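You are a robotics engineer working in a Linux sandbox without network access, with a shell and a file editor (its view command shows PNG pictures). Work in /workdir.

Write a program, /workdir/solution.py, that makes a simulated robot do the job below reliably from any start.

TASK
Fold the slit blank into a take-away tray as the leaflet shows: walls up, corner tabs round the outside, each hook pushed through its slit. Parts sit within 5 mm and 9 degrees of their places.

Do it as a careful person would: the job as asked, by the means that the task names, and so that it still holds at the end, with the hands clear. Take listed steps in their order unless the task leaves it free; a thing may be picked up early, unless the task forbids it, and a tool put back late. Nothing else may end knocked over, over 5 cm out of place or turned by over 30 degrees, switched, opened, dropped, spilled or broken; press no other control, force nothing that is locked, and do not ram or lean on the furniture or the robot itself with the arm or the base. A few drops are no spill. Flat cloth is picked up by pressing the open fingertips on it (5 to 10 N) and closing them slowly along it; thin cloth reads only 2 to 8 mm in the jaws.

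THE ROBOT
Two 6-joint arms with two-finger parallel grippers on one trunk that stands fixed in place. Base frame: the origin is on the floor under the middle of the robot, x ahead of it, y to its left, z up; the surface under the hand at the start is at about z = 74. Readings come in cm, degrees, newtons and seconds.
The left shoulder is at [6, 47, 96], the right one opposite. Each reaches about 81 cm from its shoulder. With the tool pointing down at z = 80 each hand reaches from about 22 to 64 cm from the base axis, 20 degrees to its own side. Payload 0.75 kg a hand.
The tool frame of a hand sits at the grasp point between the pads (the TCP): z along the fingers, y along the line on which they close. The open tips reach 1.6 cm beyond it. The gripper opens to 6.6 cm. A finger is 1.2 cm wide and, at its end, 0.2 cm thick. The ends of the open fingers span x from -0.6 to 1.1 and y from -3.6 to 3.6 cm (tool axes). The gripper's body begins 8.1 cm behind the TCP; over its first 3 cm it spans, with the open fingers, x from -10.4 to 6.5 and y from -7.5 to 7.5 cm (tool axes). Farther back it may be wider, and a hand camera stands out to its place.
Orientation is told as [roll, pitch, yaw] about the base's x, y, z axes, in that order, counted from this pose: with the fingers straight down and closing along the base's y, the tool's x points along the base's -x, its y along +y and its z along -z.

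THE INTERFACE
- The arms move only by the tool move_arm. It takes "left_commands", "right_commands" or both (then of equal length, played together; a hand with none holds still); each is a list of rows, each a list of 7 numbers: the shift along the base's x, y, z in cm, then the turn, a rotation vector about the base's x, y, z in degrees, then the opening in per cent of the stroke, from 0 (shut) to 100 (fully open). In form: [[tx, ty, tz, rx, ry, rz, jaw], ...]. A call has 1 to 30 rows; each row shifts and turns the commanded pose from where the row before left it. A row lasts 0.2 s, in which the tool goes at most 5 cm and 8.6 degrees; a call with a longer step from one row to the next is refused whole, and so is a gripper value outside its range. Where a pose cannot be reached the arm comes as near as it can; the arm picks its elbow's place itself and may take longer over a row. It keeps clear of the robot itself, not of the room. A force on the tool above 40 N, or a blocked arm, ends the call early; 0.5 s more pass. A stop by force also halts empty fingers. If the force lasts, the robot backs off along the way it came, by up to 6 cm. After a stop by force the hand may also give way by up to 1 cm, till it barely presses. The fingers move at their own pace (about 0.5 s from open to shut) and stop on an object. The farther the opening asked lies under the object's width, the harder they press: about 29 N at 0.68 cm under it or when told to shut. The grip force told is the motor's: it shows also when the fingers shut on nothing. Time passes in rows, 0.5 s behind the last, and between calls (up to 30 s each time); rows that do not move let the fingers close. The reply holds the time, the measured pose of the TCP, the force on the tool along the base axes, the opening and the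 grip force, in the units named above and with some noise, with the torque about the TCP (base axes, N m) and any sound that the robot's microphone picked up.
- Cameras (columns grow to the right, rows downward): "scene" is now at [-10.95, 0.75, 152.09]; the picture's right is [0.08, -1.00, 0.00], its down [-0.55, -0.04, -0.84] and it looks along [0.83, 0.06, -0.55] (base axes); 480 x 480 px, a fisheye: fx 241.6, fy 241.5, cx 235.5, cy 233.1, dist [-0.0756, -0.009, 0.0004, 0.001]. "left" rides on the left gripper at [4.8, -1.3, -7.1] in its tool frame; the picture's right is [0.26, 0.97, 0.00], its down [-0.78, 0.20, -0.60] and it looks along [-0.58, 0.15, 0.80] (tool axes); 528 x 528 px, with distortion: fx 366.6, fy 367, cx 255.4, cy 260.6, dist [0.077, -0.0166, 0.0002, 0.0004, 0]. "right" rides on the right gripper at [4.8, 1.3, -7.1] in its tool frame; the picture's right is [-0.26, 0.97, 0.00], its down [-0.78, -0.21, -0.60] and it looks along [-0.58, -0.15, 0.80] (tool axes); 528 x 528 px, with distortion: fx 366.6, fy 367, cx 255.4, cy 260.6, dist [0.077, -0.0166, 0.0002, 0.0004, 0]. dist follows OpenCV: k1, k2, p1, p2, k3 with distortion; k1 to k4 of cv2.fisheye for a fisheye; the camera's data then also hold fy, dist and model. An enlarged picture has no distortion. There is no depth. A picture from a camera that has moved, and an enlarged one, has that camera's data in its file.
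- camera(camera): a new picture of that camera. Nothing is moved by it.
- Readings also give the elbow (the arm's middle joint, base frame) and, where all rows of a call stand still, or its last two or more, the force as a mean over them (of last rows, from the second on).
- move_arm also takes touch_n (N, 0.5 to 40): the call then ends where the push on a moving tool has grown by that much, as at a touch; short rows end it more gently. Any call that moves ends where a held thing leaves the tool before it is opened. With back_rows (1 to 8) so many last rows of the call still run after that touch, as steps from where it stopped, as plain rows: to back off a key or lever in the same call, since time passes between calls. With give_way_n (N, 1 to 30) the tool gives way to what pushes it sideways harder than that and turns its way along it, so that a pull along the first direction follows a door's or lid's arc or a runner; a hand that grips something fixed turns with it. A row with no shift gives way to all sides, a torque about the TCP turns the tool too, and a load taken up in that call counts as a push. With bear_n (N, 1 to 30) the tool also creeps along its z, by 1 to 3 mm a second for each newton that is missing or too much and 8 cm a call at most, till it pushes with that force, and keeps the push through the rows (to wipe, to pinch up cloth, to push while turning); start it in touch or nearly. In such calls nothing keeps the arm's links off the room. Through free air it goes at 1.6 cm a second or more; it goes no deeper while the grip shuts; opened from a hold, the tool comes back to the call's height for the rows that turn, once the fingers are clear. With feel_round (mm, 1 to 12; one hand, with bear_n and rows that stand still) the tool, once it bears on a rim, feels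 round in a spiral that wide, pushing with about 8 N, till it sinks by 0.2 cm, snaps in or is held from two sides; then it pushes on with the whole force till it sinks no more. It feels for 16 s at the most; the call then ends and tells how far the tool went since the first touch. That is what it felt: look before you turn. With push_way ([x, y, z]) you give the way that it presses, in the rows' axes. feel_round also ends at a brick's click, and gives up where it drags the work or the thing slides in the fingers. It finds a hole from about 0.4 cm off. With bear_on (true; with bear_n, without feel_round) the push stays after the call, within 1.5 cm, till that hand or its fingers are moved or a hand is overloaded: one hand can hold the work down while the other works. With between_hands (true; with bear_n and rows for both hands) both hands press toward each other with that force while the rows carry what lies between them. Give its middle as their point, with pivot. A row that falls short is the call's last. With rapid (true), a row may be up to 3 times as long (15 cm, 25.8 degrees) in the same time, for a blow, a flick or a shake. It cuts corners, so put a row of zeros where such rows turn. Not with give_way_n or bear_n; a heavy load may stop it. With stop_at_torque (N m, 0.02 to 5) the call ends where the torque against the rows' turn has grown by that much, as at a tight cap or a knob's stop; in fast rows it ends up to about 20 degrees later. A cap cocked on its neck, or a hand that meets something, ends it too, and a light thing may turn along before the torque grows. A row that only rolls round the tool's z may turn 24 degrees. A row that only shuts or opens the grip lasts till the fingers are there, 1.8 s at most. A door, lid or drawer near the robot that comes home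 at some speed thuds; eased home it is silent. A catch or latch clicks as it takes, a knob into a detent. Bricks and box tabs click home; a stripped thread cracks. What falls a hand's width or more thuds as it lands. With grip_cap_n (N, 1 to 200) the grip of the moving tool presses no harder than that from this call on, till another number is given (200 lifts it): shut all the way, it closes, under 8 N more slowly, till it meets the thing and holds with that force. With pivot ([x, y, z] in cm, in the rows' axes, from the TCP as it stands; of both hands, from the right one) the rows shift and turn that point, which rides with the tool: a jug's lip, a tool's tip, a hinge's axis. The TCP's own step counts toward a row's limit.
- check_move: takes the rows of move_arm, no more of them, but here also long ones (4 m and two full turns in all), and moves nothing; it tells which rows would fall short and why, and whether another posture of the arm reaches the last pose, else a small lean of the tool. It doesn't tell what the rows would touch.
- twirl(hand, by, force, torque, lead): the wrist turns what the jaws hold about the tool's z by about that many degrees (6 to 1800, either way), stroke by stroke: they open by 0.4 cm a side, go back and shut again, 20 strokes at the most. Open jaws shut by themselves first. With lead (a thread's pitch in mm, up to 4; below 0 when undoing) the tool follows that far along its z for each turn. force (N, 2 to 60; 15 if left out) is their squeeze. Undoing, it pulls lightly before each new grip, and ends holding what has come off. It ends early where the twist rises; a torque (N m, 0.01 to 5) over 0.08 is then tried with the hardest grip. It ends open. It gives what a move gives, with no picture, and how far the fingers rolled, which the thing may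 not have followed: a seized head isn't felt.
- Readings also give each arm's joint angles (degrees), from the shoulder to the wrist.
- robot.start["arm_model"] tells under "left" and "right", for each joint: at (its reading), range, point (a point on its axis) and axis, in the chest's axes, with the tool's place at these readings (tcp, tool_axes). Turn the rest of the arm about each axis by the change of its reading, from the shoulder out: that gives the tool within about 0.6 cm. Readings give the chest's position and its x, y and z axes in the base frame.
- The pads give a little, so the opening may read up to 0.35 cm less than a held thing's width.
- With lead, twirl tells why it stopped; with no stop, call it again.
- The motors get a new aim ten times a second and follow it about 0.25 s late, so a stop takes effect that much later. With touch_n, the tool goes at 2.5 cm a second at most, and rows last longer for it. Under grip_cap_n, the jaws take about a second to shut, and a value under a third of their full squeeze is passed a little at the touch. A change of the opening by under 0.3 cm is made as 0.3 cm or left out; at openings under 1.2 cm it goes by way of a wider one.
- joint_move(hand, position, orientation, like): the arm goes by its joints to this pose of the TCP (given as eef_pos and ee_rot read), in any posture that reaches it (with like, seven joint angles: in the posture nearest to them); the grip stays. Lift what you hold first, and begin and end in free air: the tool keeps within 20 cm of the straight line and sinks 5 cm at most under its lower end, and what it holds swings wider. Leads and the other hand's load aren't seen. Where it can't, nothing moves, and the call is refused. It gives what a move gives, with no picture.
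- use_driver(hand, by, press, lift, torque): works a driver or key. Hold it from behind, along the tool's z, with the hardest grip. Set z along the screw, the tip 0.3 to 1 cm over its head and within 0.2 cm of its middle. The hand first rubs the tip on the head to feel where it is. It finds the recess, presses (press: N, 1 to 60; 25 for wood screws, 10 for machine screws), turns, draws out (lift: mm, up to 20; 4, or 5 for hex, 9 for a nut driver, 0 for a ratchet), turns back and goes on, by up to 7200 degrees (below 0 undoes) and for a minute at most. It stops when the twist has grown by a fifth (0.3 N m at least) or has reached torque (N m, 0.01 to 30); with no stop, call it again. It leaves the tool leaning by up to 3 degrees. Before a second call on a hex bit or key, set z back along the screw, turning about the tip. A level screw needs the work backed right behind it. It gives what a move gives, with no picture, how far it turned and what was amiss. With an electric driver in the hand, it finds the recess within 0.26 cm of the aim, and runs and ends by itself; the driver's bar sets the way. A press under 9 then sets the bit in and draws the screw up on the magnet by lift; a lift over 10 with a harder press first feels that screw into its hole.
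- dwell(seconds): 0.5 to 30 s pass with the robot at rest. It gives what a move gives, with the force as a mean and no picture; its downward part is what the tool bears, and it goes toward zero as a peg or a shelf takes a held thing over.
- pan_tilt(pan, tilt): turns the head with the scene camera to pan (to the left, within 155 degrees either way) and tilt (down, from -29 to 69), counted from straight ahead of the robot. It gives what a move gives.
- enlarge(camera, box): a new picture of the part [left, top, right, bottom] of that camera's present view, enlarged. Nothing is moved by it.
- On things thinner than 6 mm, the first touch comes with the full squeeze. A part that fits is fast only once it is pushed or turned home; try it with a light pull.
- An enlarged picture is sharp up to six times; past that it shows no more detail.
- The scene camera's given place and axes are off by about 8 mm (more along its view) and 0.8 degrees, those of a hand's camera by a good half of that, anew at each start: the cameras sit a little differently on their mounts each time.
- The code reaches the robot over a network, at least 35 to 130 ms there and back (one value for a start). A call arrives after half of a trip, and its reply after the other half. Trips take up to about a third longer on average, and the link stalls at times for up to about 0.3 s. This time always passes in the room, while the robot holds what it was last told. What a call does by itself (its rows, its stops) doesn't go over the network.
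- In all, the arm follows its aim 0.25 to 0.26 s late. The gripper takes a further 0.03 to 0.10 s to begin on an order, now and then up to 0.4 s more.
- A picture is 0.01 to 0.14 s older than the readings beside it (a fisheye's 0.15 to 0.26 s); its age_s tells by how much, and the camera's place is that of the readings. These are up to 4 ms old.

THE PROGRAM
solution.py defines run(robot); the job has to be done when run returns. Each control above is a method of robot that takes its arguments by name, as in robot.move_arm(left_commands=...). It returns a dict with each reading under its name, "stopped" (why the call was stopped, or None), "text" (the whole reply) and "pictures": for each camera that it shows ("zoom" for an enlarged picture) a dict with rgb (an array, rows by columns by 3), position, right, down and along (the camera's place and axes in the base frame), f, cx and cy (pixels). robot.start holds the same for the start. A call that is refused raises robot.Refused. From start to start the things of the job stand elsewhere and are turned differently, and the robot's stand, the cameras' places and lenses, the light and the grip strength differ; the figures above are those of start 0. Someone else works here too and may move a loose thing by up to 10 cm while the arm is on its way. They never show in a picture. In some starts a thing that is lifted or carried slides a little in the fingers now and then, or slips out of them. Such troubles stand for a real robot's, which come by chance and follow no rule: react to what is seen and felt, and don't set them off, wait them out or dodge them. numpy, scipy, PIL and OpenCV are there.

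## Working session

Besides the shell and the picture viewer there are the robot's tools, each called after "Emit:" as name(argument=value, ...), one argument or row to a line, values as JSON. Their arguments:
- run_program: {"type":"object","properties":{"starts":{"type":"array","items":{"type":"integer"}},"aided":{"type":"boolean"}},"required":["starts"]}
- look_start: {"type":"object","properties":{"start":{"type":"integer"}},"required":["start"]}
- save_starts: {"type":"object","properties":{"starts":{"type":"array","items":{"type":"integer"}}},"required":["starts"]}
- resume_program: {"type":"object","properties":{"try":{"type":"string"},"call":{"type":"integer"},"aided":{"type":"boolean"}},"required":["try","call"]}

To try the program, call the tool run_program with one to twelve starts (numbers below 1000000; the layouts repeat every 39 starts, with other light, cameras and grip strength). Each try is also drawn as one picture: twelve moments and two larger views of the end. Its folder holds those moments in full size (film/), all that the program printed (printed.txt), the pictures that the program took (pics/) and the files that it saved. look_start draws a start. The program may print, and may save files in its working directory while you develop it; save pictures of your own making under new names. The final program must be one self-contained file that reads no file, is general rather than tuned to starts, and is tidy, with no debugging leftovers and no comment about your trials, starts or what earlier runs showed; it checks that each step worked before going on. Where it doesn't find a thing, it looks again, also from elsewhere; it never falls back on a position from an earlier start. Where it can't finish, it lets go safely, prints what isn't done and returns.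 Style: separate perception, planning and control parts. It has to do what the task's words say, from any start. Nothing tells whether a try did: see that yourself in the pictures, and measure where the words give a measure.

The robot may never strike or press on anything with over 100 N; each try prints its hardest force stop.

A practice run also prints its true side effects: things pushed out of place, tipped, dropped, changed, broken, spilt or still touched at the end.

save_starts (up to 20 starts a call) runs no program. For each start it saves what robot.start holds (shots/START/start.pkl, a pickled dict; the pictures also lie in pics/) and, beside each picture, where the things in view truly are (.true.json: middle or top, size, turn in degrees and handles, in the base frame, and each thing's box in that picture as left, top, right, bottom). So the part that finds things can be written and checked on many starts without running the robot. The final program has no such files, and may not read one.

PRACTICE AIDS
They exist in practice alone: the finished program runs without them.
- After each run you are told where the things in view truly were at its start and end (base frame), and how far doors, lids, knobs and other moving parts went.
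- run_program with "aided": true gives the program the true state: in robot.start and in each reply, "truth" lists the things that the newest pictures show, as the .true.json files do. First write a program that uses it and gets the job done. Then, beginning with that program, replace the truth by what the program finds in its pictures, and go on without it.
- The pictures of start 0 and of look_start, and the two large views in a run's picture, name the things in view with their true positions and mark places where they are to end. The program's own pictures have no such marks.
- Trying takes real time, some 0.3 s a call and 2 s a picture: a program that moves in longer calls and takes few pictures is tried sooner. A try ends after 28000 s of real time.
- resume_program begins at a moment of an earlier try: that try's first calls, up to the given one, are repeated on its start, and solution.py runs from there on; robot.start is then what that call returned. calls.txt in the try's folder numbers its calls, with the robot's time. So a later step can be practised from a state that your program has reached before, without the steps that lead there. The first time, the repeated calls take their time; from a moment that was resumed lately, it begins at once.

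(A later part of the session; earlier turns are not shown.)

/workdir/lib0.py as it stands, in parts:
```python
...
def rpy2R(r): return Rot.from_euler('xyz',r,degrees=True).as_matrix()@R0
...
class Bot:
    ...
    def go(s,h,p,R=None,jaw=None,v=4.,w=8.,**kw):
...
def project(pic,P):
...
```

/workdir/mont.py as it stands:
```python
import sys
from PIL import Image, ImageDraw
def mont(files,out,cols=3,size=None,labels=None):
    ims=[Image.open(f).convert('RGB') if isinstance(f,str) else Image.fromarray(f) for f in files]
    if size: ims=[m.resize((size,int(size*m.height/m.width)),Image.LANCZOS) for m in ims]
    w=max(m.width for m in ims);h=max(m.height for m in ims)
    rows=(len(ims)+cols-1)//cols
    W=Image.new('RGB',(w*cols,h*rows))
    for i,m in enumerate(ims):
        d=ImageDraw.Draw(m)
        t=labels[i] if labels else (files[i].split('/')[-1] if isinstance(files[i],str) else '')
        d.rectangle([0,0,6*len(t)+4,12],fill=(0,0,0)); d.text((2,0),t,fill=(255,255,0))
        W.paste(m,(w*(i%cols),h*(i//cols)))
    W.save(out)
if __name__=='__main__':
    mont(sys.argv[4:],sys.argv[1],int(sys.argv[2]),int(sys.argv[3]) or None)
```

Emit:
run_program(
  starts=[11],
)

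```text
start 11: the program ran to its end; ended at 28 s after 35 calls; force stops 0; side effects: none; picture: runs/007_start11/film.png
truly, at the start (base frame, cm): slit tray blank middle [38.3, -2.1, 74.1], turned -88.0 degrees; slit tray blank left end wall middle [37.8, 14.8, 74.1], turned to 0.0 degrees (shut 90.0, open 0.0); slit tray blank front left corner tab middle [24.9, 14.3, 74.1], turned to 0.0 degrees (shut 90.0, open 0.0); slit tray blank front side wall middle [25.6, -2.5, 74.1], turned to 0.0 degrees (shut 90.0, open 0.0); slit tray blank back left corner tab middle [50.7, 15.1, 74.1], turned to 0.0 degrees (shut 90.0, open 0.0); slit tray blank back left hook middle [50.7, 17.3, 74.1], turned to 0.0 degrees (shut 90.0, open 0.0); slit tray blank front right corner tab middle [25.9, -19.3, 74.1], turned to 0.0 degrees (shut 90.0, open 0.0); slit tray blank back side wall middle [51.1, -1.7, 74.1], turned to 0.0 degrees (shut 90.0, open 0.0); slit tray blank front right hook middle [26.0, -21.5, 74.1], turned to 0.0 degrees (shut 90.0, open 0.0); slit tray blank right end wall middle [38.8, -19.1, 74.1], turned to 0.0 degrees (shut 90.0, open 0.0); slit tray blank back right corner tab middle [51.8, -18.5, 74.1], turned to 0.0 degrees (shut 90.0, open 0.0); slit tray blank back right hook middle [51.8, -20.7, 74.1], turned to 0.0 degrees (shut 90.0, open 0.0); tray leaflet middle [66.1, -13.9, 87.3], turned -110.0 degrees
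truly, at the end (base frame, cm): slit tray blank middle [38.3, -2.1, 74.1], turned -88.0 degrees; slit tray blank right end wall middle [38.8, -19.1, 74.1], turned to 0.0 degrees (shut 90.0, open 0.0); slit tray blank back right corner tab middle [51.8, -18.5, 74.1], turned to 0.0 degrees (shut 90.0, open 0.0); slit tray blank back right hook middle [51.8, -20.7, 74.1], turned to 0.0 degrees (shut 90.0, open 0.0); tray leaflet middle [66.1, -13.9, 87.3], turned -110.0 degrees; slit tray blank back side wall middle [51.1, -1.7, 74.1], turned to 0.0 degrees (shut 90.0, open 0.0); slit tray blank front right corner tab middle [25.9, -19.3, 74.1], turned to 0.0 degrees (shut 90.0, open 0.0); slit tray blank front side wall middle [25.6, -2.5, 74.1], turned to 0.0 degrees (shut 90.0, open 0.0); slit tray blank front left corner tab middle [24.9, 14.3, 74.1], turned to 0.0 degrees (shut 90.0, open 0.0); slit tray blank left end wall middle [37.8, 14.8, 74.1], turned to 0.0 degrees (shut 90.0, open 0.0)
truly, parts that move: slit tray blank left end wall turns from 90 (shut) to 0 (open) degrees: 0 at the start, 0 to 0 on the way, 0 at the end; slit tray blank front left corner tab turns from 90 (shut) to 0 (open) degrees: 0 at the start, 0 to 0 on the way, 0 at the end; slit tray blank front side wall turns from 90 (shut) to 0 (open) degrees: 0 at the start, 0 to 0 on the way, 0 at the end; slit tray blank back left corner tab turns from 90 (shut) to 0 (open) degrees: 0 at the start, 0 to 0 on the way, 0 at the end; slit tray blank back left hook turns from 90 (shut) to 0 (open) degrees: 0 at the start, 0 to 0 on the way, 0 at the end; slit tray blank front right corner tab turns from 90 (shut) to 0 (open) degrees: 0 at the start, 0 to 0 on the way, 0 at the end; slit tray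 blank back side wall turns from 90 (shut) to 0 (open) degrees: 0 at the start, 0 to 0 on the way, 0 at the end; slit tray blank front right hook turns from 90 (shut) to 0 (open) degrees: 0 at the start, 0 to 0 on the way, 0 at the end
left cmd [ 30.  30. 100.] [0. 0. 0.] err [ 0.02 -0.01  0.21] [-0.2  0.   0. ] F [5.6, -4.5, 1.9] op 6.6 None
every row is in reach
right cmd [ 29.29 -19.38  82.44] [10.6 35.5 93.4] err [-0.1  -0.11  0.44] [ 0.2  1.  -1.3] F [-1.0, -1.5, 2.6] op 6.6 None
right hand would fall short: row 1 (row 1: joint 2 at its end (1 is at the shoulder); short by 4.8 cm and 18.0 degrees; no clear posture reaches the last pose from here; it does with the tool turned by [16.0, -20.0, -16.0] degrees about the base axes)
right cmd [ 52.29 -19.38  82.44] [10.6 35.5 93.4] err [-3.76 -0.23 -0.22] [ 0.1  1.4 -0.9] F [6.1, 6.9, -0.3] op 6.6 None
every row is in reach
right cmd [29.29 -4.38 82.44] [10.6 35.5 93.4] err [-4.2  -0.51 -0.09] [-0.4  1.  -0.1] F [-7.7, -18.6, 1.6] op 6.6 None
right cmd [ 30. -30. 100.] [0. 0. 0.] err [-3.87 -0.05  0.29] [0.1 0.3 0.3] F [6.3, 5.3, 2.0] op 6.6 None
every row is in reach
left cmd [29.29 15.18 82.44] [-10.6  35.5 -93.4] err [-0.12  0.36  0.27] [-0.   1.2  1.1] F [-5.9, 8.5, 1.3] op 6.6 None
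left hand would fall short: row 1 (row 1: joint 2 at its end (1 is at the shoulder); short by 8.9 cm and 35.0 degrees; no clear posture reaches the last pose from here; it does with the tool turned by [2.0, -30.0, 5.0] degrees about the base axes)
left cmd [52.29 15.18 82.44] [-10.6  35.5 -93.4] err [-7.7   0.33  0.17] [-0.2  1.3  0.9] F [-10.2, 10.4, 1.9] op 6.6 None
left hand would fall short: row 1 (row 1: joint 2 at its end (1 is at the shoulder); short by 25.2 cm and 82.0 degrees; another posture of the arm reaches the last pose)
left cmd [29.29  0.18 82.44] [-10.6  35.5 -93.4] err [-4.63  2.57 -0.46] [0.6 1.2 0.4] F [4.2, -12.0, -0.8] op 6.6 None
left cmd [ 30.  30. 100.] [0. 0. 0.] err [-4.36  1.89  0.61] [-0.6 -0.1 -0.4] F [5.0, -3.8, 0.9] op 6.6 None
right cmd [ 49.57 -14.24  94.67] [  5.  -32.6  10.6] err [-4.28 -0.67 -0.3 ] [-0.3  0.9 -0.1] F [-6.9, -6.1, -0.1] op 6.6 None
```

```bash
cd /workdir; ls runs/007_start11/pics/*.png | wc -l; python3 mont.py m0.png 4 480 $(ls runs/007_start11/pics/*.png | grep -v 000_ | grep -v scene | head -16)
```

```text
21
```

View /workdir/m0.png

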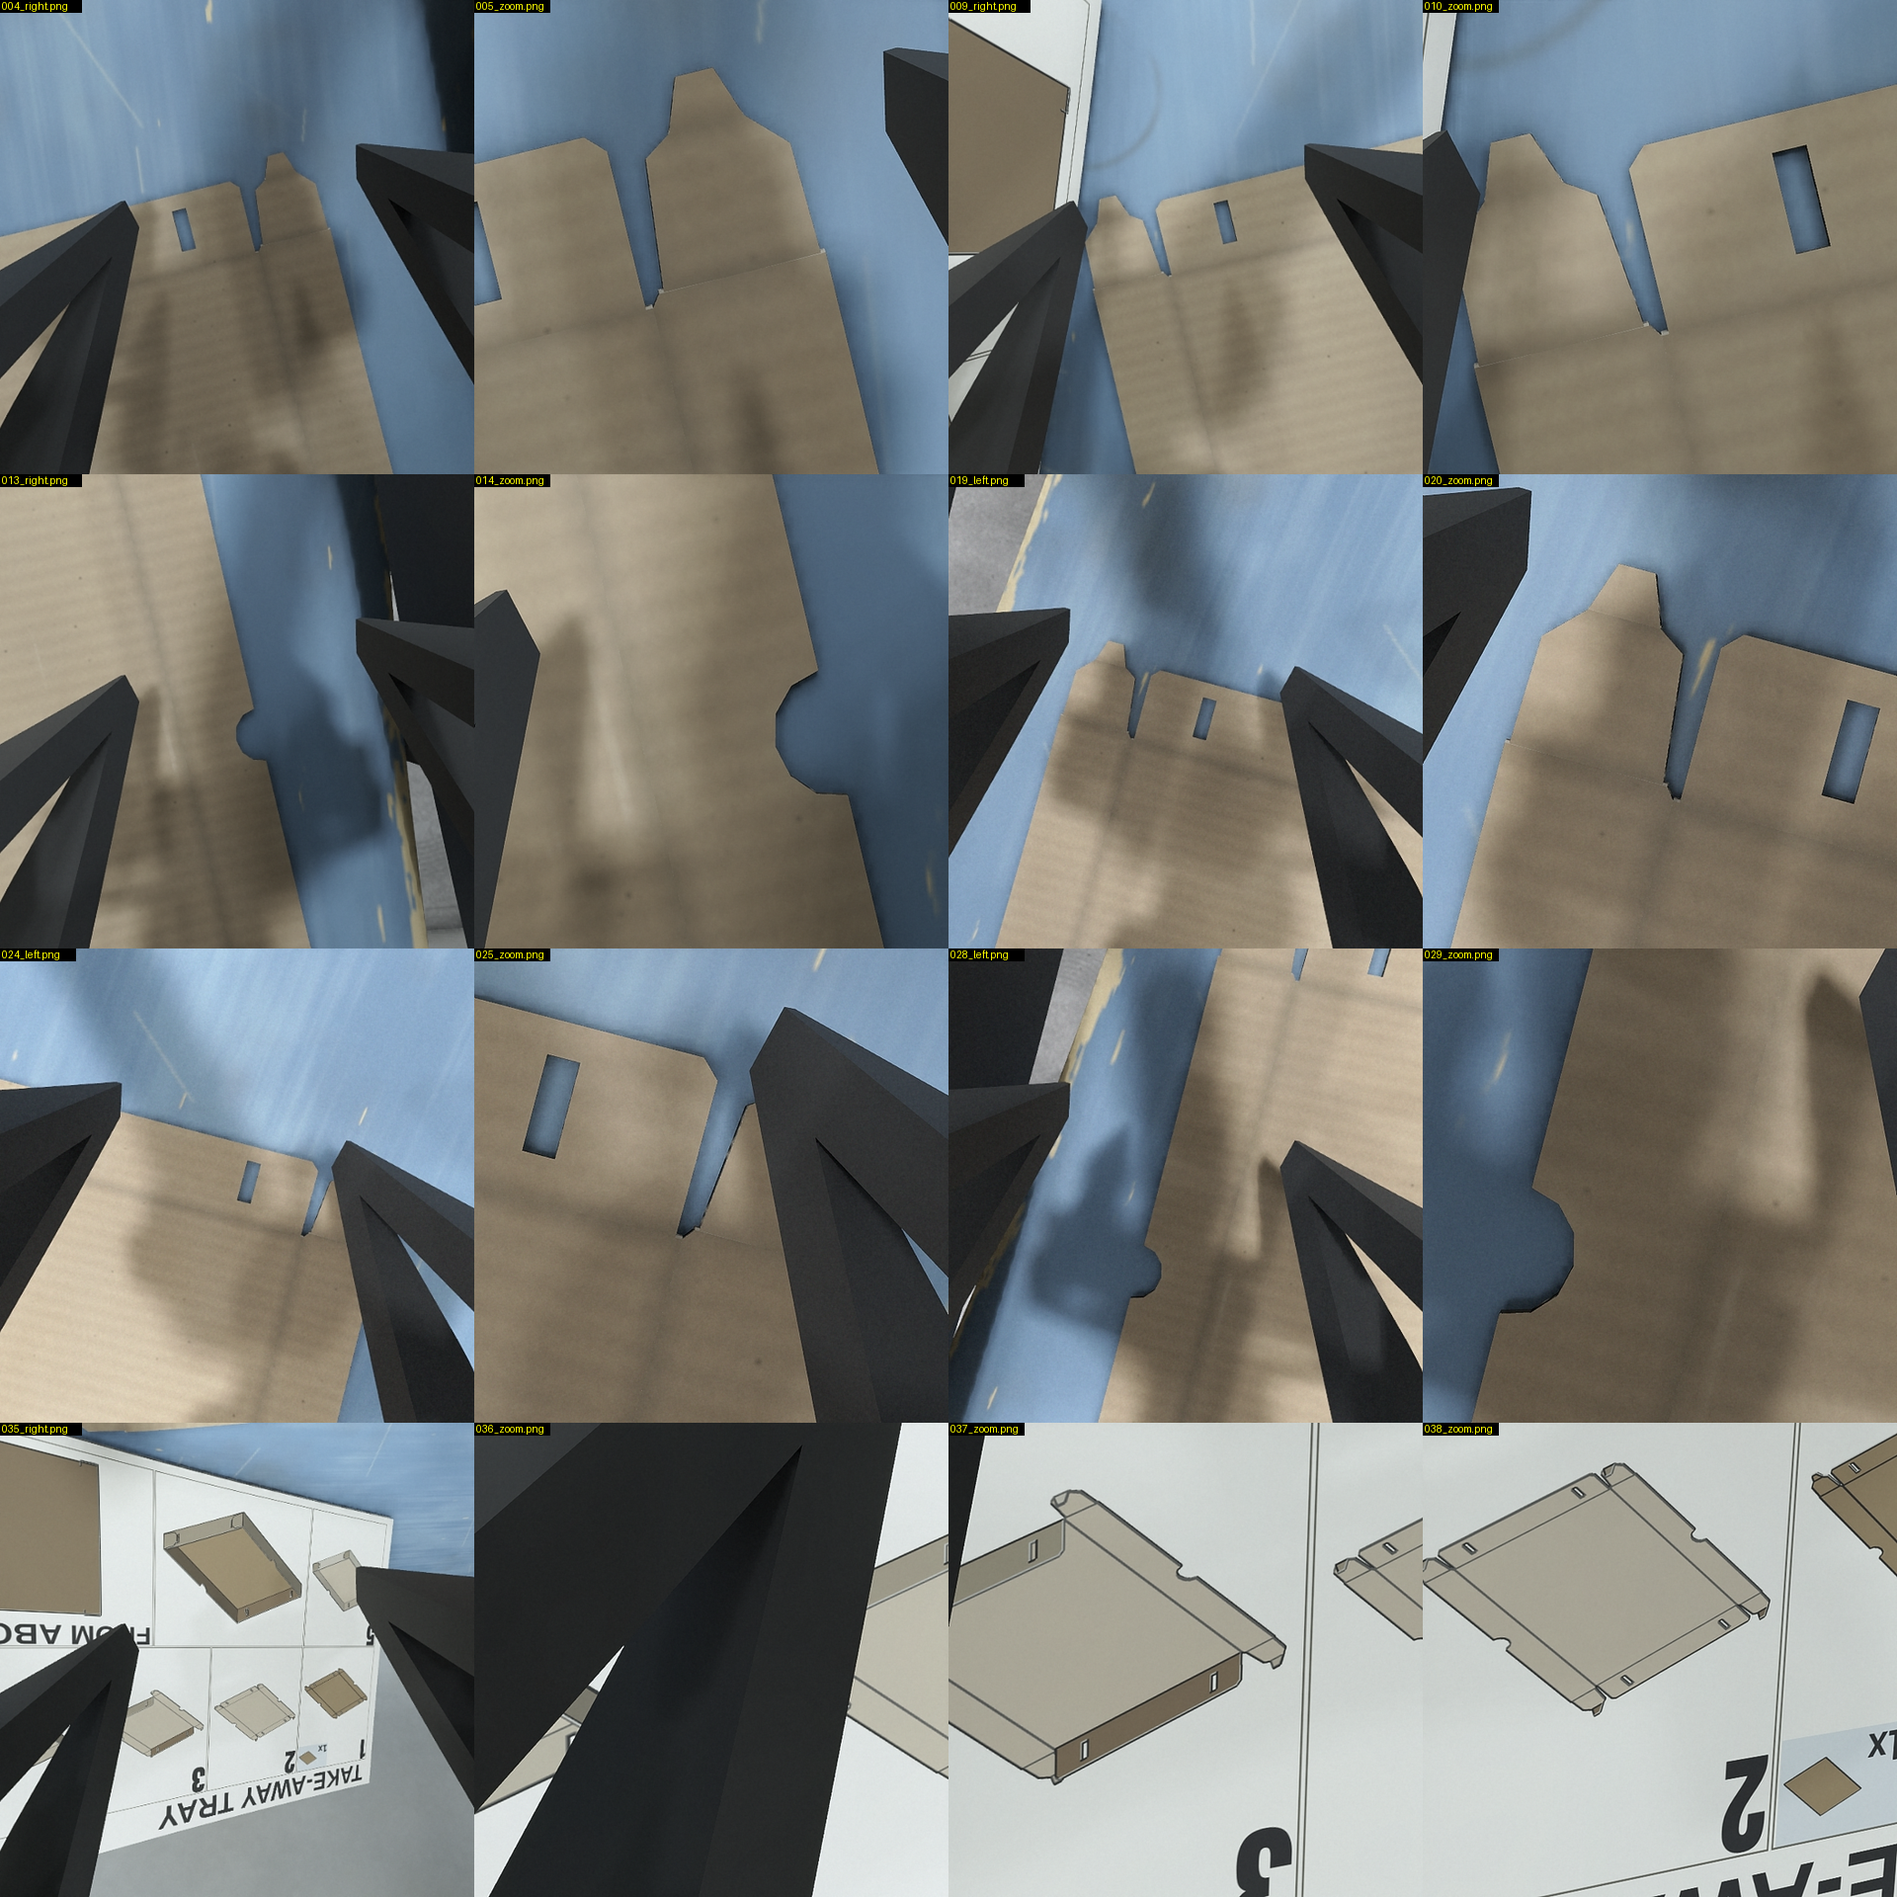

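```bash
cd /workdir; cat > dev.py <<'E'
import json,numpy as np,cv2,glob,os,pickle
from PIL import Image
from scipy.spatial.transform import Rotation as Rot
from scipy.ndimage import map_coordinates
from scipy.optimize import least_squares
def load(f):
    f=f[:-4] if f.endswith('.png') else f
    p=json.load(open(f+'.json')); p['rgb']=np.array(Image.open(f+'.png').convert('RGB'))
    for k in('position','right','down','along'): p[k]=np.array(p[k],float)
    return p
E
cat > shape.py <<'E'
from dev import *
from lib0 import project
names='ue ve ch s0 s1 sv0 sv1 vs t0 t1 sh0 sh1 ush hr0 hr1 ht0 ht1 uht'.split()
g0=dict(ue=18.85,ve=10.8,ch=.4,s0=16,s1=18.1,sv0=7.3,sv1=8.0,vs=14.7,t0=11.15,t1=14.65,sh0=11.35,sh1=14.45,ush=18.1,hr0=12.1,hr1=13.7,ht0=12.5,ht1=13.3,uht=19.65)
def segs(g):
    G=type('o',(),g); out=[]
    # material on the left of a->b for quadrant (+,+)
    chains=[[(G.ue,0),(G.ue,G.ve-G.ch),(G.ue-G.ch,G.ve),(15.3,G.ve)],
      [(15.31,G.t0),(G.ush,G.sh0),(18.51,G.hr0),(G.uht,G.ht0),(G.uht,G.ht1),(18.51,G.hr1),(G.ush,G.sh1),(15.31,G.t1)],
      [(15.2,G.vs),(1.6,G.vs)],
      [(G.s0,G.sv0),(G.s0,G.sv1),(G.s1,G.sv1),(G.s1,G.sv0),(G.s0,G.sv0)]]
    for su in(1,-1):
        for sv in(1,-1):
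            for c in chains:
                for a,b in zip(c,c[1:]):
                    a=np.array(a)*[su,sv];b=np.array(b)*[su,sv]
                    out.append((a,b) if su*sv>0 else (b,a))
    return out
N=[max(3,int(np.linalg.norm(b-a)/0.15)) for a,b in segs(g0)]
def pts(g):
    P=[];Nn=[]
    for (a,b),n in zip(segs(g),N):
        t=np.linspace(.2 if n<8 else .08,.8 if n<8 else .92,n)[:,None];d=(b-a)/np.linalg.norm(b-a)
        P.append(a+t*(b-a));Nn.append(np.tile([d[1],-d[0]],(n,1)))
    P=np.vstack(P);Nn=np.vstack(Nn)
    return np.c_[P,np.zeros(len(P))],np.c_[Nn,np.zeros(len(P))]
def brown(rgb):
    f=rgb.astype(np.float32); return cv2.GaussianBlur((f[...,0]-f[...,2])/255,(0,0),.7)
def world(P,x,c,yaw):
    R=Rot.from_euler('z',yaw,degrees=True).as_matrix()
    W=P@R.T+c
    return Rot.from_rotvec(x[3:6]*.05).apply(W-x0c)+x0c+x[:3]
def search(pic,B,uv,n,rng):
    s=np.arange(-rng,rng+.01,.5)
    X=uv[:,None]+s[None,:,None]*n[:,None]
    I=map_coordinates(B,[X[...,1],X[...,0]],order=1,cval=np.nan)
    V=map_coordinates(pic['rgb'].max(2).astype(float),[X[...,1],X[...,0]],order=1,cval=0)
    G=I[:,:-4]-I[:,4:]; G[~np.isfinite(G)]=0
    k=np.clip(G.argmax(1),1,G.shape[1]-2);r=np.arange(len(k))
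    a,b,c=G[r,k-1],G[r,k],G[r,k+1]
    off=s[k+2]+.5*np.clip(.5*(a-c)/(a-2*b+c-1e-9),-1,1)
    ok=(b>.04)&(V.min(1)>62)
    return uv+off[:,None]*n,ok
views=[(4,5),(9,10),(19,20),(24,25),(13,14),(28,29)]
c=np.array([38.35,-2.1,74.15]);yaw=-88.2
V=[]
for a,b in views:
    ps=[load(glob.glob(f'runs/007_start11/pics/{k:03d}_*.png')[0]) for k in(a,b)]
    V.append(dict(ps=ps,B=[brown(p['rgb']) for p in ps],x=np.zeros(6),cc=ps[0]['position']+ps[0]['along']*17))
g=dict(g0)
def proj(v,k,P,x):
    global x0c; x0c=v['cc']; W=world(P,x,c,yaw); p=v['ps'][k]
    uv=project(p,W); uv[((W-p['position'])@p['along'])/np.linalg.norm(W-p['position'],axis=1)<.65]=-999
    return uv
def match(v,k,g,rng):
    P,Nn=pts(g);uv=proj(v,k,P,v['x']);n=proj(v,k,P+Nn*.01,v['x'])-uv
    T=np.c_[-Nn[:,1],Nn[:,0],Nn[:,2]];t=proj(v,k,P+T*.01,v['x'])-uv;t/=np.linalg.norm(t,axis=1)[:,None]+1e-12
    m=np.c_[-t[:,1],t[:,0]];n=m*np.sign((m*n).sum(1))[:,None]
    q,ok=search(v['ps'][k],v['B'][k],uv,n,rng);return q[ok],n[ok],ok
for v in V:
    P,_=pts(g)
    for rng in(40,30,20,12,8,5):
        q,n,ok=match(v,0,g,rng)
        v['x']=least_squares(lambda x:np.r_[((proj(v,0,P[ok],x)-q)*n).sum(1),x*1.5],v['x'],loss='cauchy',f_scale=rng/5).x
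for it in range(5):
    M=[[match(v,k,g,(4,8)[k]) for k in(0,1)] for v in V]
    def res(z):
        gg=dict(zip(names,z[:len(names)]));P,_=pts(gg);r=[(z[:len(names)]-list(g0.values()))*5]
        for i,v in enumerate(V):
            x=z[len(names)+6*i:][:6]; r.append(x*1.)
            for k in(0,1):
                q,n,ok=M[i][k];r.append(((proj(v,k,P[ok],x)-q)*n).sum(1))
        return np.concatenate(r)
    s=least_squares(res,np.r_[list(g.values()),np.concatenate([v['x'] for v in V])],loss='soft_l1',f_scale=.5)
    g=dict(zip(names,s.x))
    for i,v in enumerate(V):v['x']=s.x[len(names)+6*i:][:6]
    print(np.median(abs(s.fun)))
print({k:round(float(x),3) for k,x in g.items()})
ims=[]
for v in V:
    print(v['x'][:3].round(2),np.degrees(v['x'][3:]*.05).round(1))
    im=cv2.resize(v['ps'][1]['rgb'],None,fx=1,fy=1).copy()
    for u in proj(v,1,pts(g)[0],v['x']):
        if abs(u).max()<900: cv2.circle(im,(int(u[0]*16),int(u[1]*16)),12,(255,0,0),-1,cv2.LINE_AA,4)
    ims.append(im)
from mont import mont; mont(ims,'m0.png',3)
E
python3 shape.py
```

```text
0.16808097722466325
0.17684669563441396
0.19090506081018024
0.19235543743156658
0.1943006185627178
{'ue': 18.822, 've': 10.803, 'ch': 0.378, 's0': 16.059, 's1': 18.083, 'sv0': 7.326, 'sv1': 8.008, 'vs': 14.662, 't0': 11.201, 't1': 14.562, 'sh0': 11.447, 'sh1': 14.456, 'ush': 17.767, 'hr0': 12.03, 'hr1': 13.674, 'ht0': 12.484, 'ht1': 13.286, 'uht': 19.596}
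[ 0.11 -0.59  1.09] [-1.5 -0.3 -3.8]
[-0.48 -0.48  0.61] [-0.2  1.4 -3. ]
[0.36 0.52 0.77] [ 1.1 -0.2 -0.9]
[-0.08  0.41  0.8 ] [ 1.7  0.9 -0.7]
[0.7  0.   6.18] [-0.2  0.1 -3.5]
[0.18 0.25 0.71] [ 0.8 -1.4 -0.9]
```

View /workdir/m0.png

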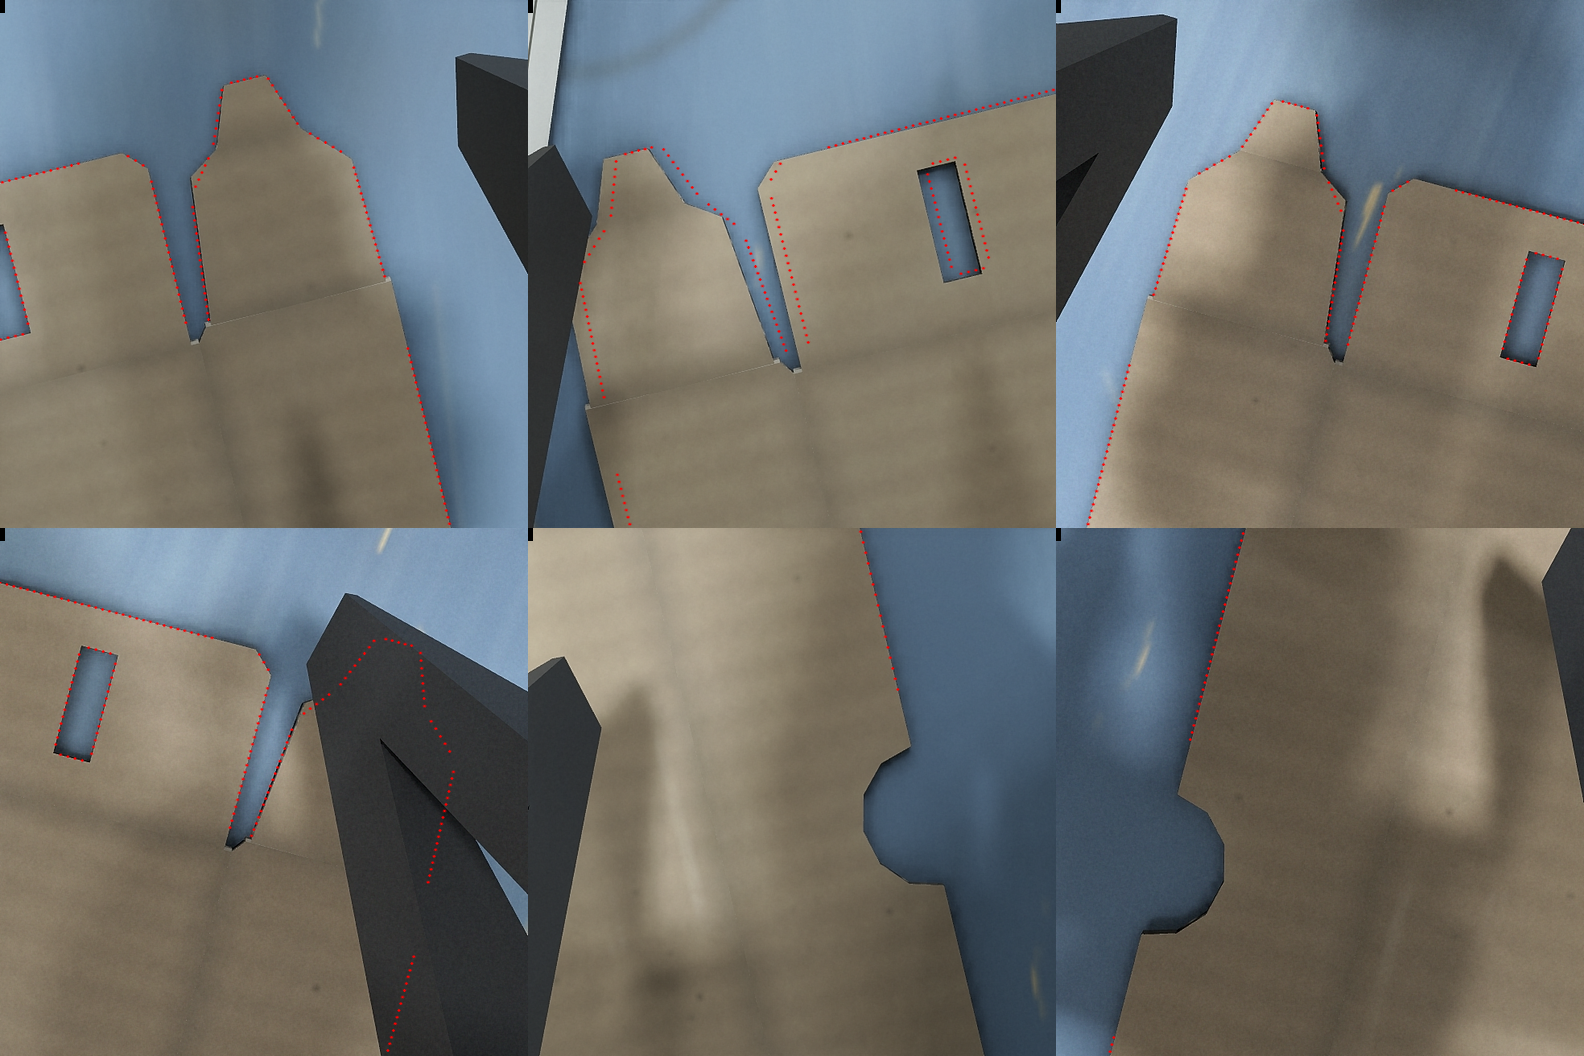

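```bash
cd /workdir; cat > f1.py <<'E'
from dev import *
from lib0 import *
ims=[]
for s in range(0,39,5):
    d=pickle.load(open(f'shots/{s}/start.pkl','rb'))
    for h in('left','right'):
        p=d['pictures'][h];R=rpy2R(d[h+'_ee_rot']);q=np.array(d[h+'_eef_pos'])
        print(s,h,(R.T@(p['position']-q)).round(2),(np.array([p['right'],p['down'],p['along']])@R).round(3).tolist(),p['f'],p['cx'],p['cy'],d[h+'_opening'])
        ims.append(p['rgb'])
from mont import mont; mont(ims[0::2][:4]+ims[1::2][:4],'m0.png',4,480)
E
python3 f1.py
```

```text
0 left [ 4.8  -1.25 -7.05] [[0.256, 0.967, 0.0], [-0.776, 0.205, -0.596], [-0.576, 0.152, 0.803]] 366.6 255.4 260.6 6.59
0 right [ 4.75  1.17 -7.02] [[-0.256, 0.967, 0.001], [-0.776, -0.204, -0.597], [-0.577, -0.153, 0.803]] 366.6 255.4 260.6 6.59
5 left [ 4.79 -1.27 -7.07] [[0.255, 0.967, -0.001], [-0.776, 0.204, -0.597], [-0.577, 0.153, 0.802]] 366.6 255.4 260.6 6.6
5 right [ 4.77  1.18 -7.02] [[-0.256, 0.967, -0.001], [-0.776, -0.206, -0.596], [-0.577, -0.152, 0.803]] 366.6 255.4 260.6 6.6
10 left [ 4.8  -1.25 -7.05] [[0.254, 0.967, -0.0], [-0.777, 0.204, -0.595], [-0.576, 0.151, 0.804]] 366.6 255.4 260.6 6.59
10 right [ 4.76  1.19 -7.  ] [[-0.256, 0.966, 0.002], [-0.776, -0.205, -0.596], [-0.576, -0.154, 0.803]] 366.6 255.4 260.6 6.59
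15 left [ 4.79 -1.26 -7.05] [[0.255, 0.967, 0.0], [-0.777, 0.205, -0.595], [-0.576, 0.152, 0.804]] 366.6 255.4 260.6 6.61
15 right [ 4.73  1.2  -7.  ] [[-0.257, 0.966, 0.001], [-0.776, -0.206, -0.596], [-0.576, -0.154, 0.803]] 366.6 255.4 260.6 6.61
20 left [ 4.77 -1.27 -7.05] [[0.255, 0.967, -0.001], [-0.777, 0.204, -0.596], [-0.576, 0.153, 0.803]] 366.6 255.4 260.6 6.61
20 right [ 4.77  1.2  -7.01] [[-0.257, 0.966, 0.0], [-0.776, -0.206, -0.597], [-0.576, -0.154, 0.803]] 366.6 255.4 260.6 6.61
25 left [ 4.79 -1.25 -7.05] [[0.255, 0.967, 0.003], [-0.776, 0.207, -0.596], [-0.577, 0.15, 0.803]] 366.6 255.4 260.6 6.61
25 right [ 4.76  1.22 -7.01] [[-0.257, 0.967, 0.003], [-0.775, -0.204, -0.598], [-0.577, -0.156, 0.802]] 366.6 255.4 260.6 6.61
30 left [ 4.79 -1.29 -7.05] [[0.257, 0.966, -0.002], [-0.776, 0.205, -0.597], [-0.576, 0.155, 0.803]] 366.6 255.4 260.6 6.59
30 right [ 4.75  1.16 -7.02] [[-0.255, 0.967, -0.001], [-0.777, -0.205, -0.595], [-0.576, -0.151, 0.804]] 366.6 255.4 260.6 6.59
35 left [ 4.79 -1.26 -7.03] [[0.254, 0.967, -0.001], [-0.776, 0.204, -0.597], [-0.577, 0.153, 0.802]] 366.6 255.4 260.6 6.6
35 right [ 4.77  1.16 -7.01] [[-0.258, 0.966, -0.001], [-0.775, -0.208, -0.597], [-0.577, -0.153, 0.802]] 366.6 255.4 260.6 6.6
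```

View /workdir/m0.png

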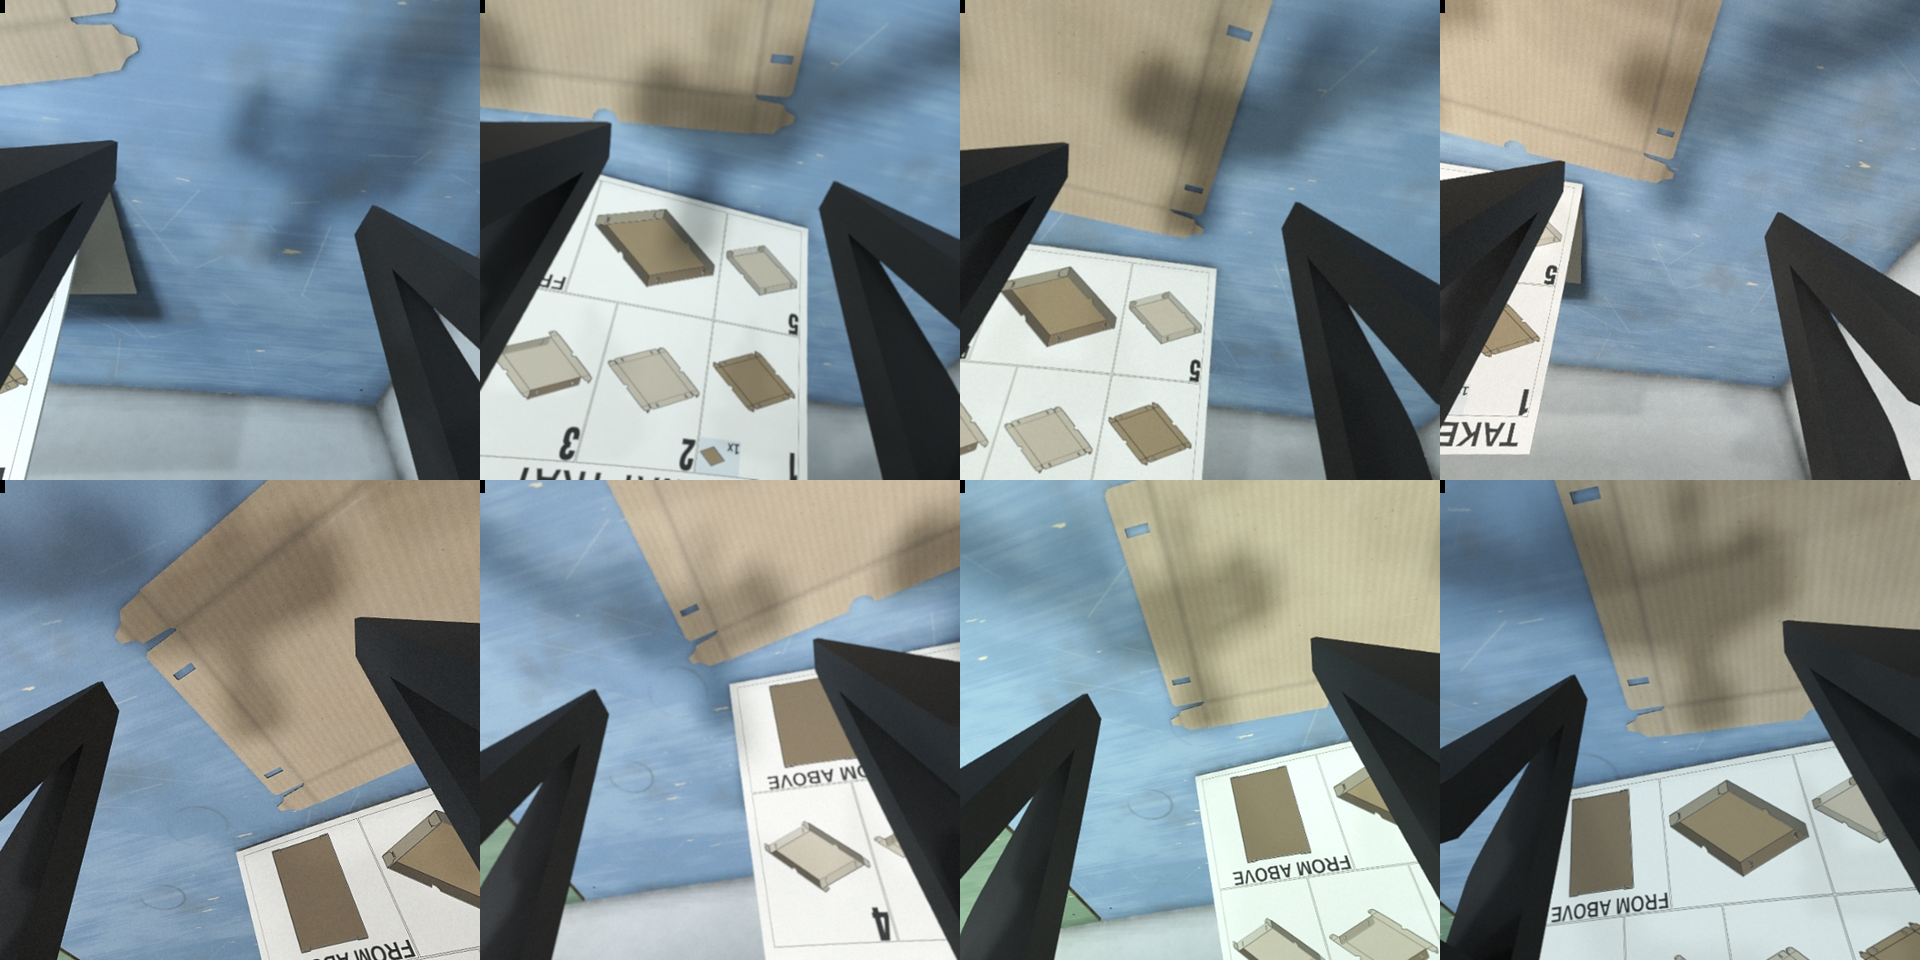

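```bash
cd /workdir; cat lib0.py > solution.py; cat >> solution.py <<'E'
def run(robot):
    b=Bot(robot)
    b.go('left',[33,30,86],[0,0,0]);b.go('right',[35,-28,86],[0,0,0])
    for j in(100,70,40,20,8):
        r=robot.move_arm(left_commands=[[0]*6+[j]]*3,right_commands=[[0]*6+[j]]*3)
        robot.dwell(seconds=.5)
        r=robot.camera(camera='left');r=robot.camera(camera='right')
        print(j,r.get('left_opening'),r.get('right_opening'),list(r.keys()))
    b.jaw['right']=0
    b.go('right',[35,-28,80],[0,0,0])
    def show(r,t=''): print(t,r['time'],r['right_eef_pos'],r['right_ee_rot'],r['right_wrist_force'],r['right_joint angles'],r['stopped'])
    for i in range(3): show(robot.dwell(seconds=.5),'dwell')
    for ax in range(3):
        for s in [1]*6+[-1]*10+[1]*4:
            row=[0]*7;row[ax]=.1*s
            show(robot.move_arm(right_commands=[row]),f'{ax}{s:+d}')
    for ax in (3,5):
        for s in [1]*4+[-1]*8+[1]*4:
            row=[0]*7;row[ax]=1.*s
            show(robot.move_arm(right_commands=[row]),f'{ax}{s:+d}')
    show(robot.move_arm(right_commands=[[0,0,-1,0,0,0,0]]*3),'77')
    for i in range(16): show(robot.move_arm(right_commands=[[0,0,-.2,0,0,0,0]]),f'{77-.2*(i+1):.1f}')
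    for i in range(8): show(robot.move_arm(right_commands=[[0,0,.4,0,0,0,0]]),f'{73.8+.4*(i+1):.1f}')
E
```

```text
(no output)
```

Emit:
run_program(
  starts=[11],
)

```text
start 11: the program ran to its end; ended at 120 s after 143 calls; force stops 1, the hardest at 47 N; side effects: none; picture: runs/008_start11/film.png
truly, at the start (base frame, cm): slit tray blank middle [38.3, -2.1, 74.1], turned -88.0 degrees; slit tray blank left end wall middle [37.8, 14.8, 74.1], turned to 0.0 degrees (shut 90.0, open 0.0); slit tray blank front left corner tab middle [24.9, 14.3, 74.1], turned to 0.0 degrees (shut 90.0, open 0.0); slit tray blank front side wall middle [25.6, -2.5, 74.1], turned to 0.0 degrees (shut 90.0, open 0.0); slit tray blank back left corner tab middle [50.7, 15.1, 74.1], turned to 0.0 degrees (shut 90.0, open 0.0); slit tray blank back left hook middle [50.7, 17.3, 74.1], turned to 0.0 degrees (shut 90.0, open 0.0); slit tray blank front right corner tab middle [25.9, -19.3, 74.1], turned to 0.0 degrees (shut 90.0, open 0.0); slit tray blank back side wall middle [51.1, -1.7, 74.1], turned to 0.0 degrees (shut 90.0, open 0.0); slit tray blank front right hook middle [26.0, -21.5, 74.1], turned to 0.0 degrees (shut 90.0, open 0.0); slit tray blank right end wall middle [38.8, -19.1, 74.1], turned to 0.0 degrees (shut 90.0, open 0.0); slit tray blank back right corner tab middle [51.8, -18.5, 74.1], turned to 0.0 degrees (shut 90.0, open 0.0); slit tray blank back right hook middle [51.8, -20.7, 74.1], turned to 0.0 degrees (shut 90.0, open 0.0); tray leaflet middle [66.1, -13.9, 87.3], turned -110.0 degrees
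truly, at the end (base frame, cm): slit tray blank middle [38.3, -2.1, 74.1], turned -88.0 degrees; slit tray blank right end wall middle [38.8, -19.1, 74.1], turned to 0.0 degrees (shut 90.0, open 0.0); slit tray blank front right corner tab middle [25.9, -19.3, 74.1], turned to 0.0 degrees (shut 90.0, open 0.0); slit tray blank left end wall middle [37.8, 14.8, 74.1], turned to 0.0 degrees (shut 90.0, open 0.0); slit tray blank front left corner tab middle [24.9, 14.3, 74.1], turned to 0.0 degrees (shut 90.0, open 0.0); slit tray blank back left corner tab middle [50.7, 15.1, 74.1], turned to 0.0 degrees (shut 90.0, open 0.0); slit tray blank front side wall middle [25.6, -2.5, 74.1], turned to 0.0 degrees (shut 90.0, open 0.0); slit tray blank back side wall middle [51.1, -1.7, 74.1], turned to 0.0 degrees (shut 90.0, open 0.0); tray leaflet middle [66.1, -13.9, 87.3], turned -110.0 degrees
truly, parts that move: slit tray blank left end wall turns from 90 (shut) to 0 (open) degrees: 0 at the start, 0 to 0 on the way, 0 at the end; slit tray blank front left corner tab turns from 90 (shut) to 0 (open) degrees: 0 at the start, 0 to 0 on the way, 0 at the end; slit tray blank front side wall turns from 90 (shut) to 0 (open) degrees: 0 at the start, 0 to 0 on the way, 0 at the end; slit tray blank back left corner tab turns from 90 (shut) to 0 (open) degrees: 0 at the start, 0 to 0 on the way, 0 at the end; slit tray blank back left hook turns from 90 (shut) to 0 (open) degrees: 0 at the start, 0 to 0 on the way, 0 at the end; slit tray blank front right corner tab turns from 90 (shut) to 0 (open) degrees: 0 at the start, 0 to 0 on the way, 0 at the end; slit tray blank back side wall turns from 90 (shut) to 0 (open) degrees: 0 at the start, 0 to 0 on the way, 0 at the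 end; slit tray blank front right hook turns from 90 (shut) to 0 (open) degrees: 0 at the start, 0 to 0 on the way, 0 at the end
0, 121.8, 0.5, 34.7, 32.8] None
76.0 103.8 [34.96, -28.01, 76.6] [0.5, -0.2, -0.2] [0.4, 0.3, 3.8] [33.1, 23.3, 0.0, 121.8, 0.5, 34.4, 32.8] None
75.8 104.6 [34.95, -28.02, 76.34] [0.5, -0.2, -0.2] [2.4, 1.3, 4.3] [33.1, 23.7, 0.0, 121.8, 0.5, 34.1, 32.8] None
75.6 105.4 [34.96, -28.0, 76.17] [0.5, -0.2, -0.2] [0.5, 1.3, 4.5] [33.1, 24.0, 0.0, 121.8, 0.5, 33.7, 32.8] None
75.4 106.3 [34.97, -28.01, 75.96] [0.5, -0.2, -0.2] [0.8, 0.9, 4.3] [33.1, 24.4, 0.0, 121.8, 0.5, 33.3, 32.8] None
75.2 107.1 [34.92, -28.03, 75.77] [0.5, -0.3, -0.2] [2.2, 1.4, 3.3] [33.1, 24.6, 0.0, 122.0, 0.6, 32.9, 32.8] None
75.0 107.9 [34.88, -28.07, 75.67] [0.5, -0.2, -0.2] [-0.8, -0.6, 9.8] [33.1, 24.8, 0.0, 122.0, 0.6, 32.8, 32.8] None
74.8 108.7 [34.89, -28.07, 75.67] [0.5, -0.2, -0.2] [-1.8, -1.6, 15.6] [33.1, 24.8, 0.0, 122.0, 0.6, 32.8, 32.8] None
74.6 109.6 [34.9, -28.07, 75.66] [0.5, -0.3, -0.2] [-2.3, -2.8, 23.8] [33.1, 24.8, 0.0, 122.1, 0.6, 32.7, 32.7] None
74.4 110.4 [34.91, -28.08, 75.66] [0.5, -0.3, -0.2] [-6.1, -3.7, 30.0] [33.0, 24.8, 0.0, 122.1, 0.6, 32.6, 32.7] None
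74.2 111.2 [34.92, -28.08, 75.66] [0.6, -0.3, -0.2] [-7.7, -5.7, 38.0] [33.0, 24.8, 0.0, 122.1, 0.6, 32.6, 32.7] None
74.0 112.1 [35.02, -27.92, 75.68] [0.8, -0.7, -0.3] [2.9, 1.2, -1.0] [33.2, 24.7, 0.0, 122.1, 0.6, 32.2, 32.9] stopped in row 1 (right hand): the force on the tool passed its limit at 47 N (the readings are from after the stop); the commanded pose is now the measured one
73.8 113.0 [35.02, -27.93, 75.69] [0.8, -0.7, -0.3] [2.4, 1.7, 1.9] [33.1, 24.7, 0.0, 122.1, 0.6, 32.2, 32.9] None
74.2 113.8 [35.0, -27.95, 75.68] [0.8, -0.6, -0.3] [4.2, 2.1, -4.8] [33.1, 24.7, 0.0, 122.1, 0.6, 32.3, 32.9] None
74.6 114.6 [34.89, -28.01, 75.82] [0.6, -0.3, -0.3] [6.9, 4.2, -7.2] [33.1, 24.5, 0.0, 122.1, 0.6, 32.9, 32.9] None
75.0 115.5 [34.8, -28.07, 76.19] [0.4, -0.1, -0.3] [4.7, 1.8, -6.6] [33.1, 23.8, 0.0, 122.1, 0.6, 33.8, 32.9] None
75.4 116.3 [34.7, -28.11, 76.56] [0.3, 0.1, -0.3] [2.2, 1.9, -7.5] [33.1, 23.3, 0.0, 122.1, 0.6, 34.6, 32.9] None
75.8 117.1 [34.68, -28.13, 76.99] [0.3, 0.1, -0.3] [3.1, 1.1, -6.8] [33.1, 22.5, 0.0, 122.1, 0.6, 35.4, 32.9] None
76.2 117.9 [34.68, -28.16, 77.44] [0.2, 0.2, -0.3] [2.5, 1.4, -7.2] [33.1, 21.8, 0.0, 122.1, 0.6, 36.1, 32.9] None
76.6 118.8 [34.68, -28.15, 77.73] [0.3, 0.1, -0.3] [2.8, 1.3, -6.4] [33.1, 21.3, 0.0, 122.1, 0.6, 36.6, 32.9] None
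77.0 119.6 [34.62, -28.17, 78.04] [0.2, 0.3, -0.3] [1.1, 0.7, -7.4] [33.1, 20.8, 0.0, 122.1, 0.6, 37.3, 32.9] None
```

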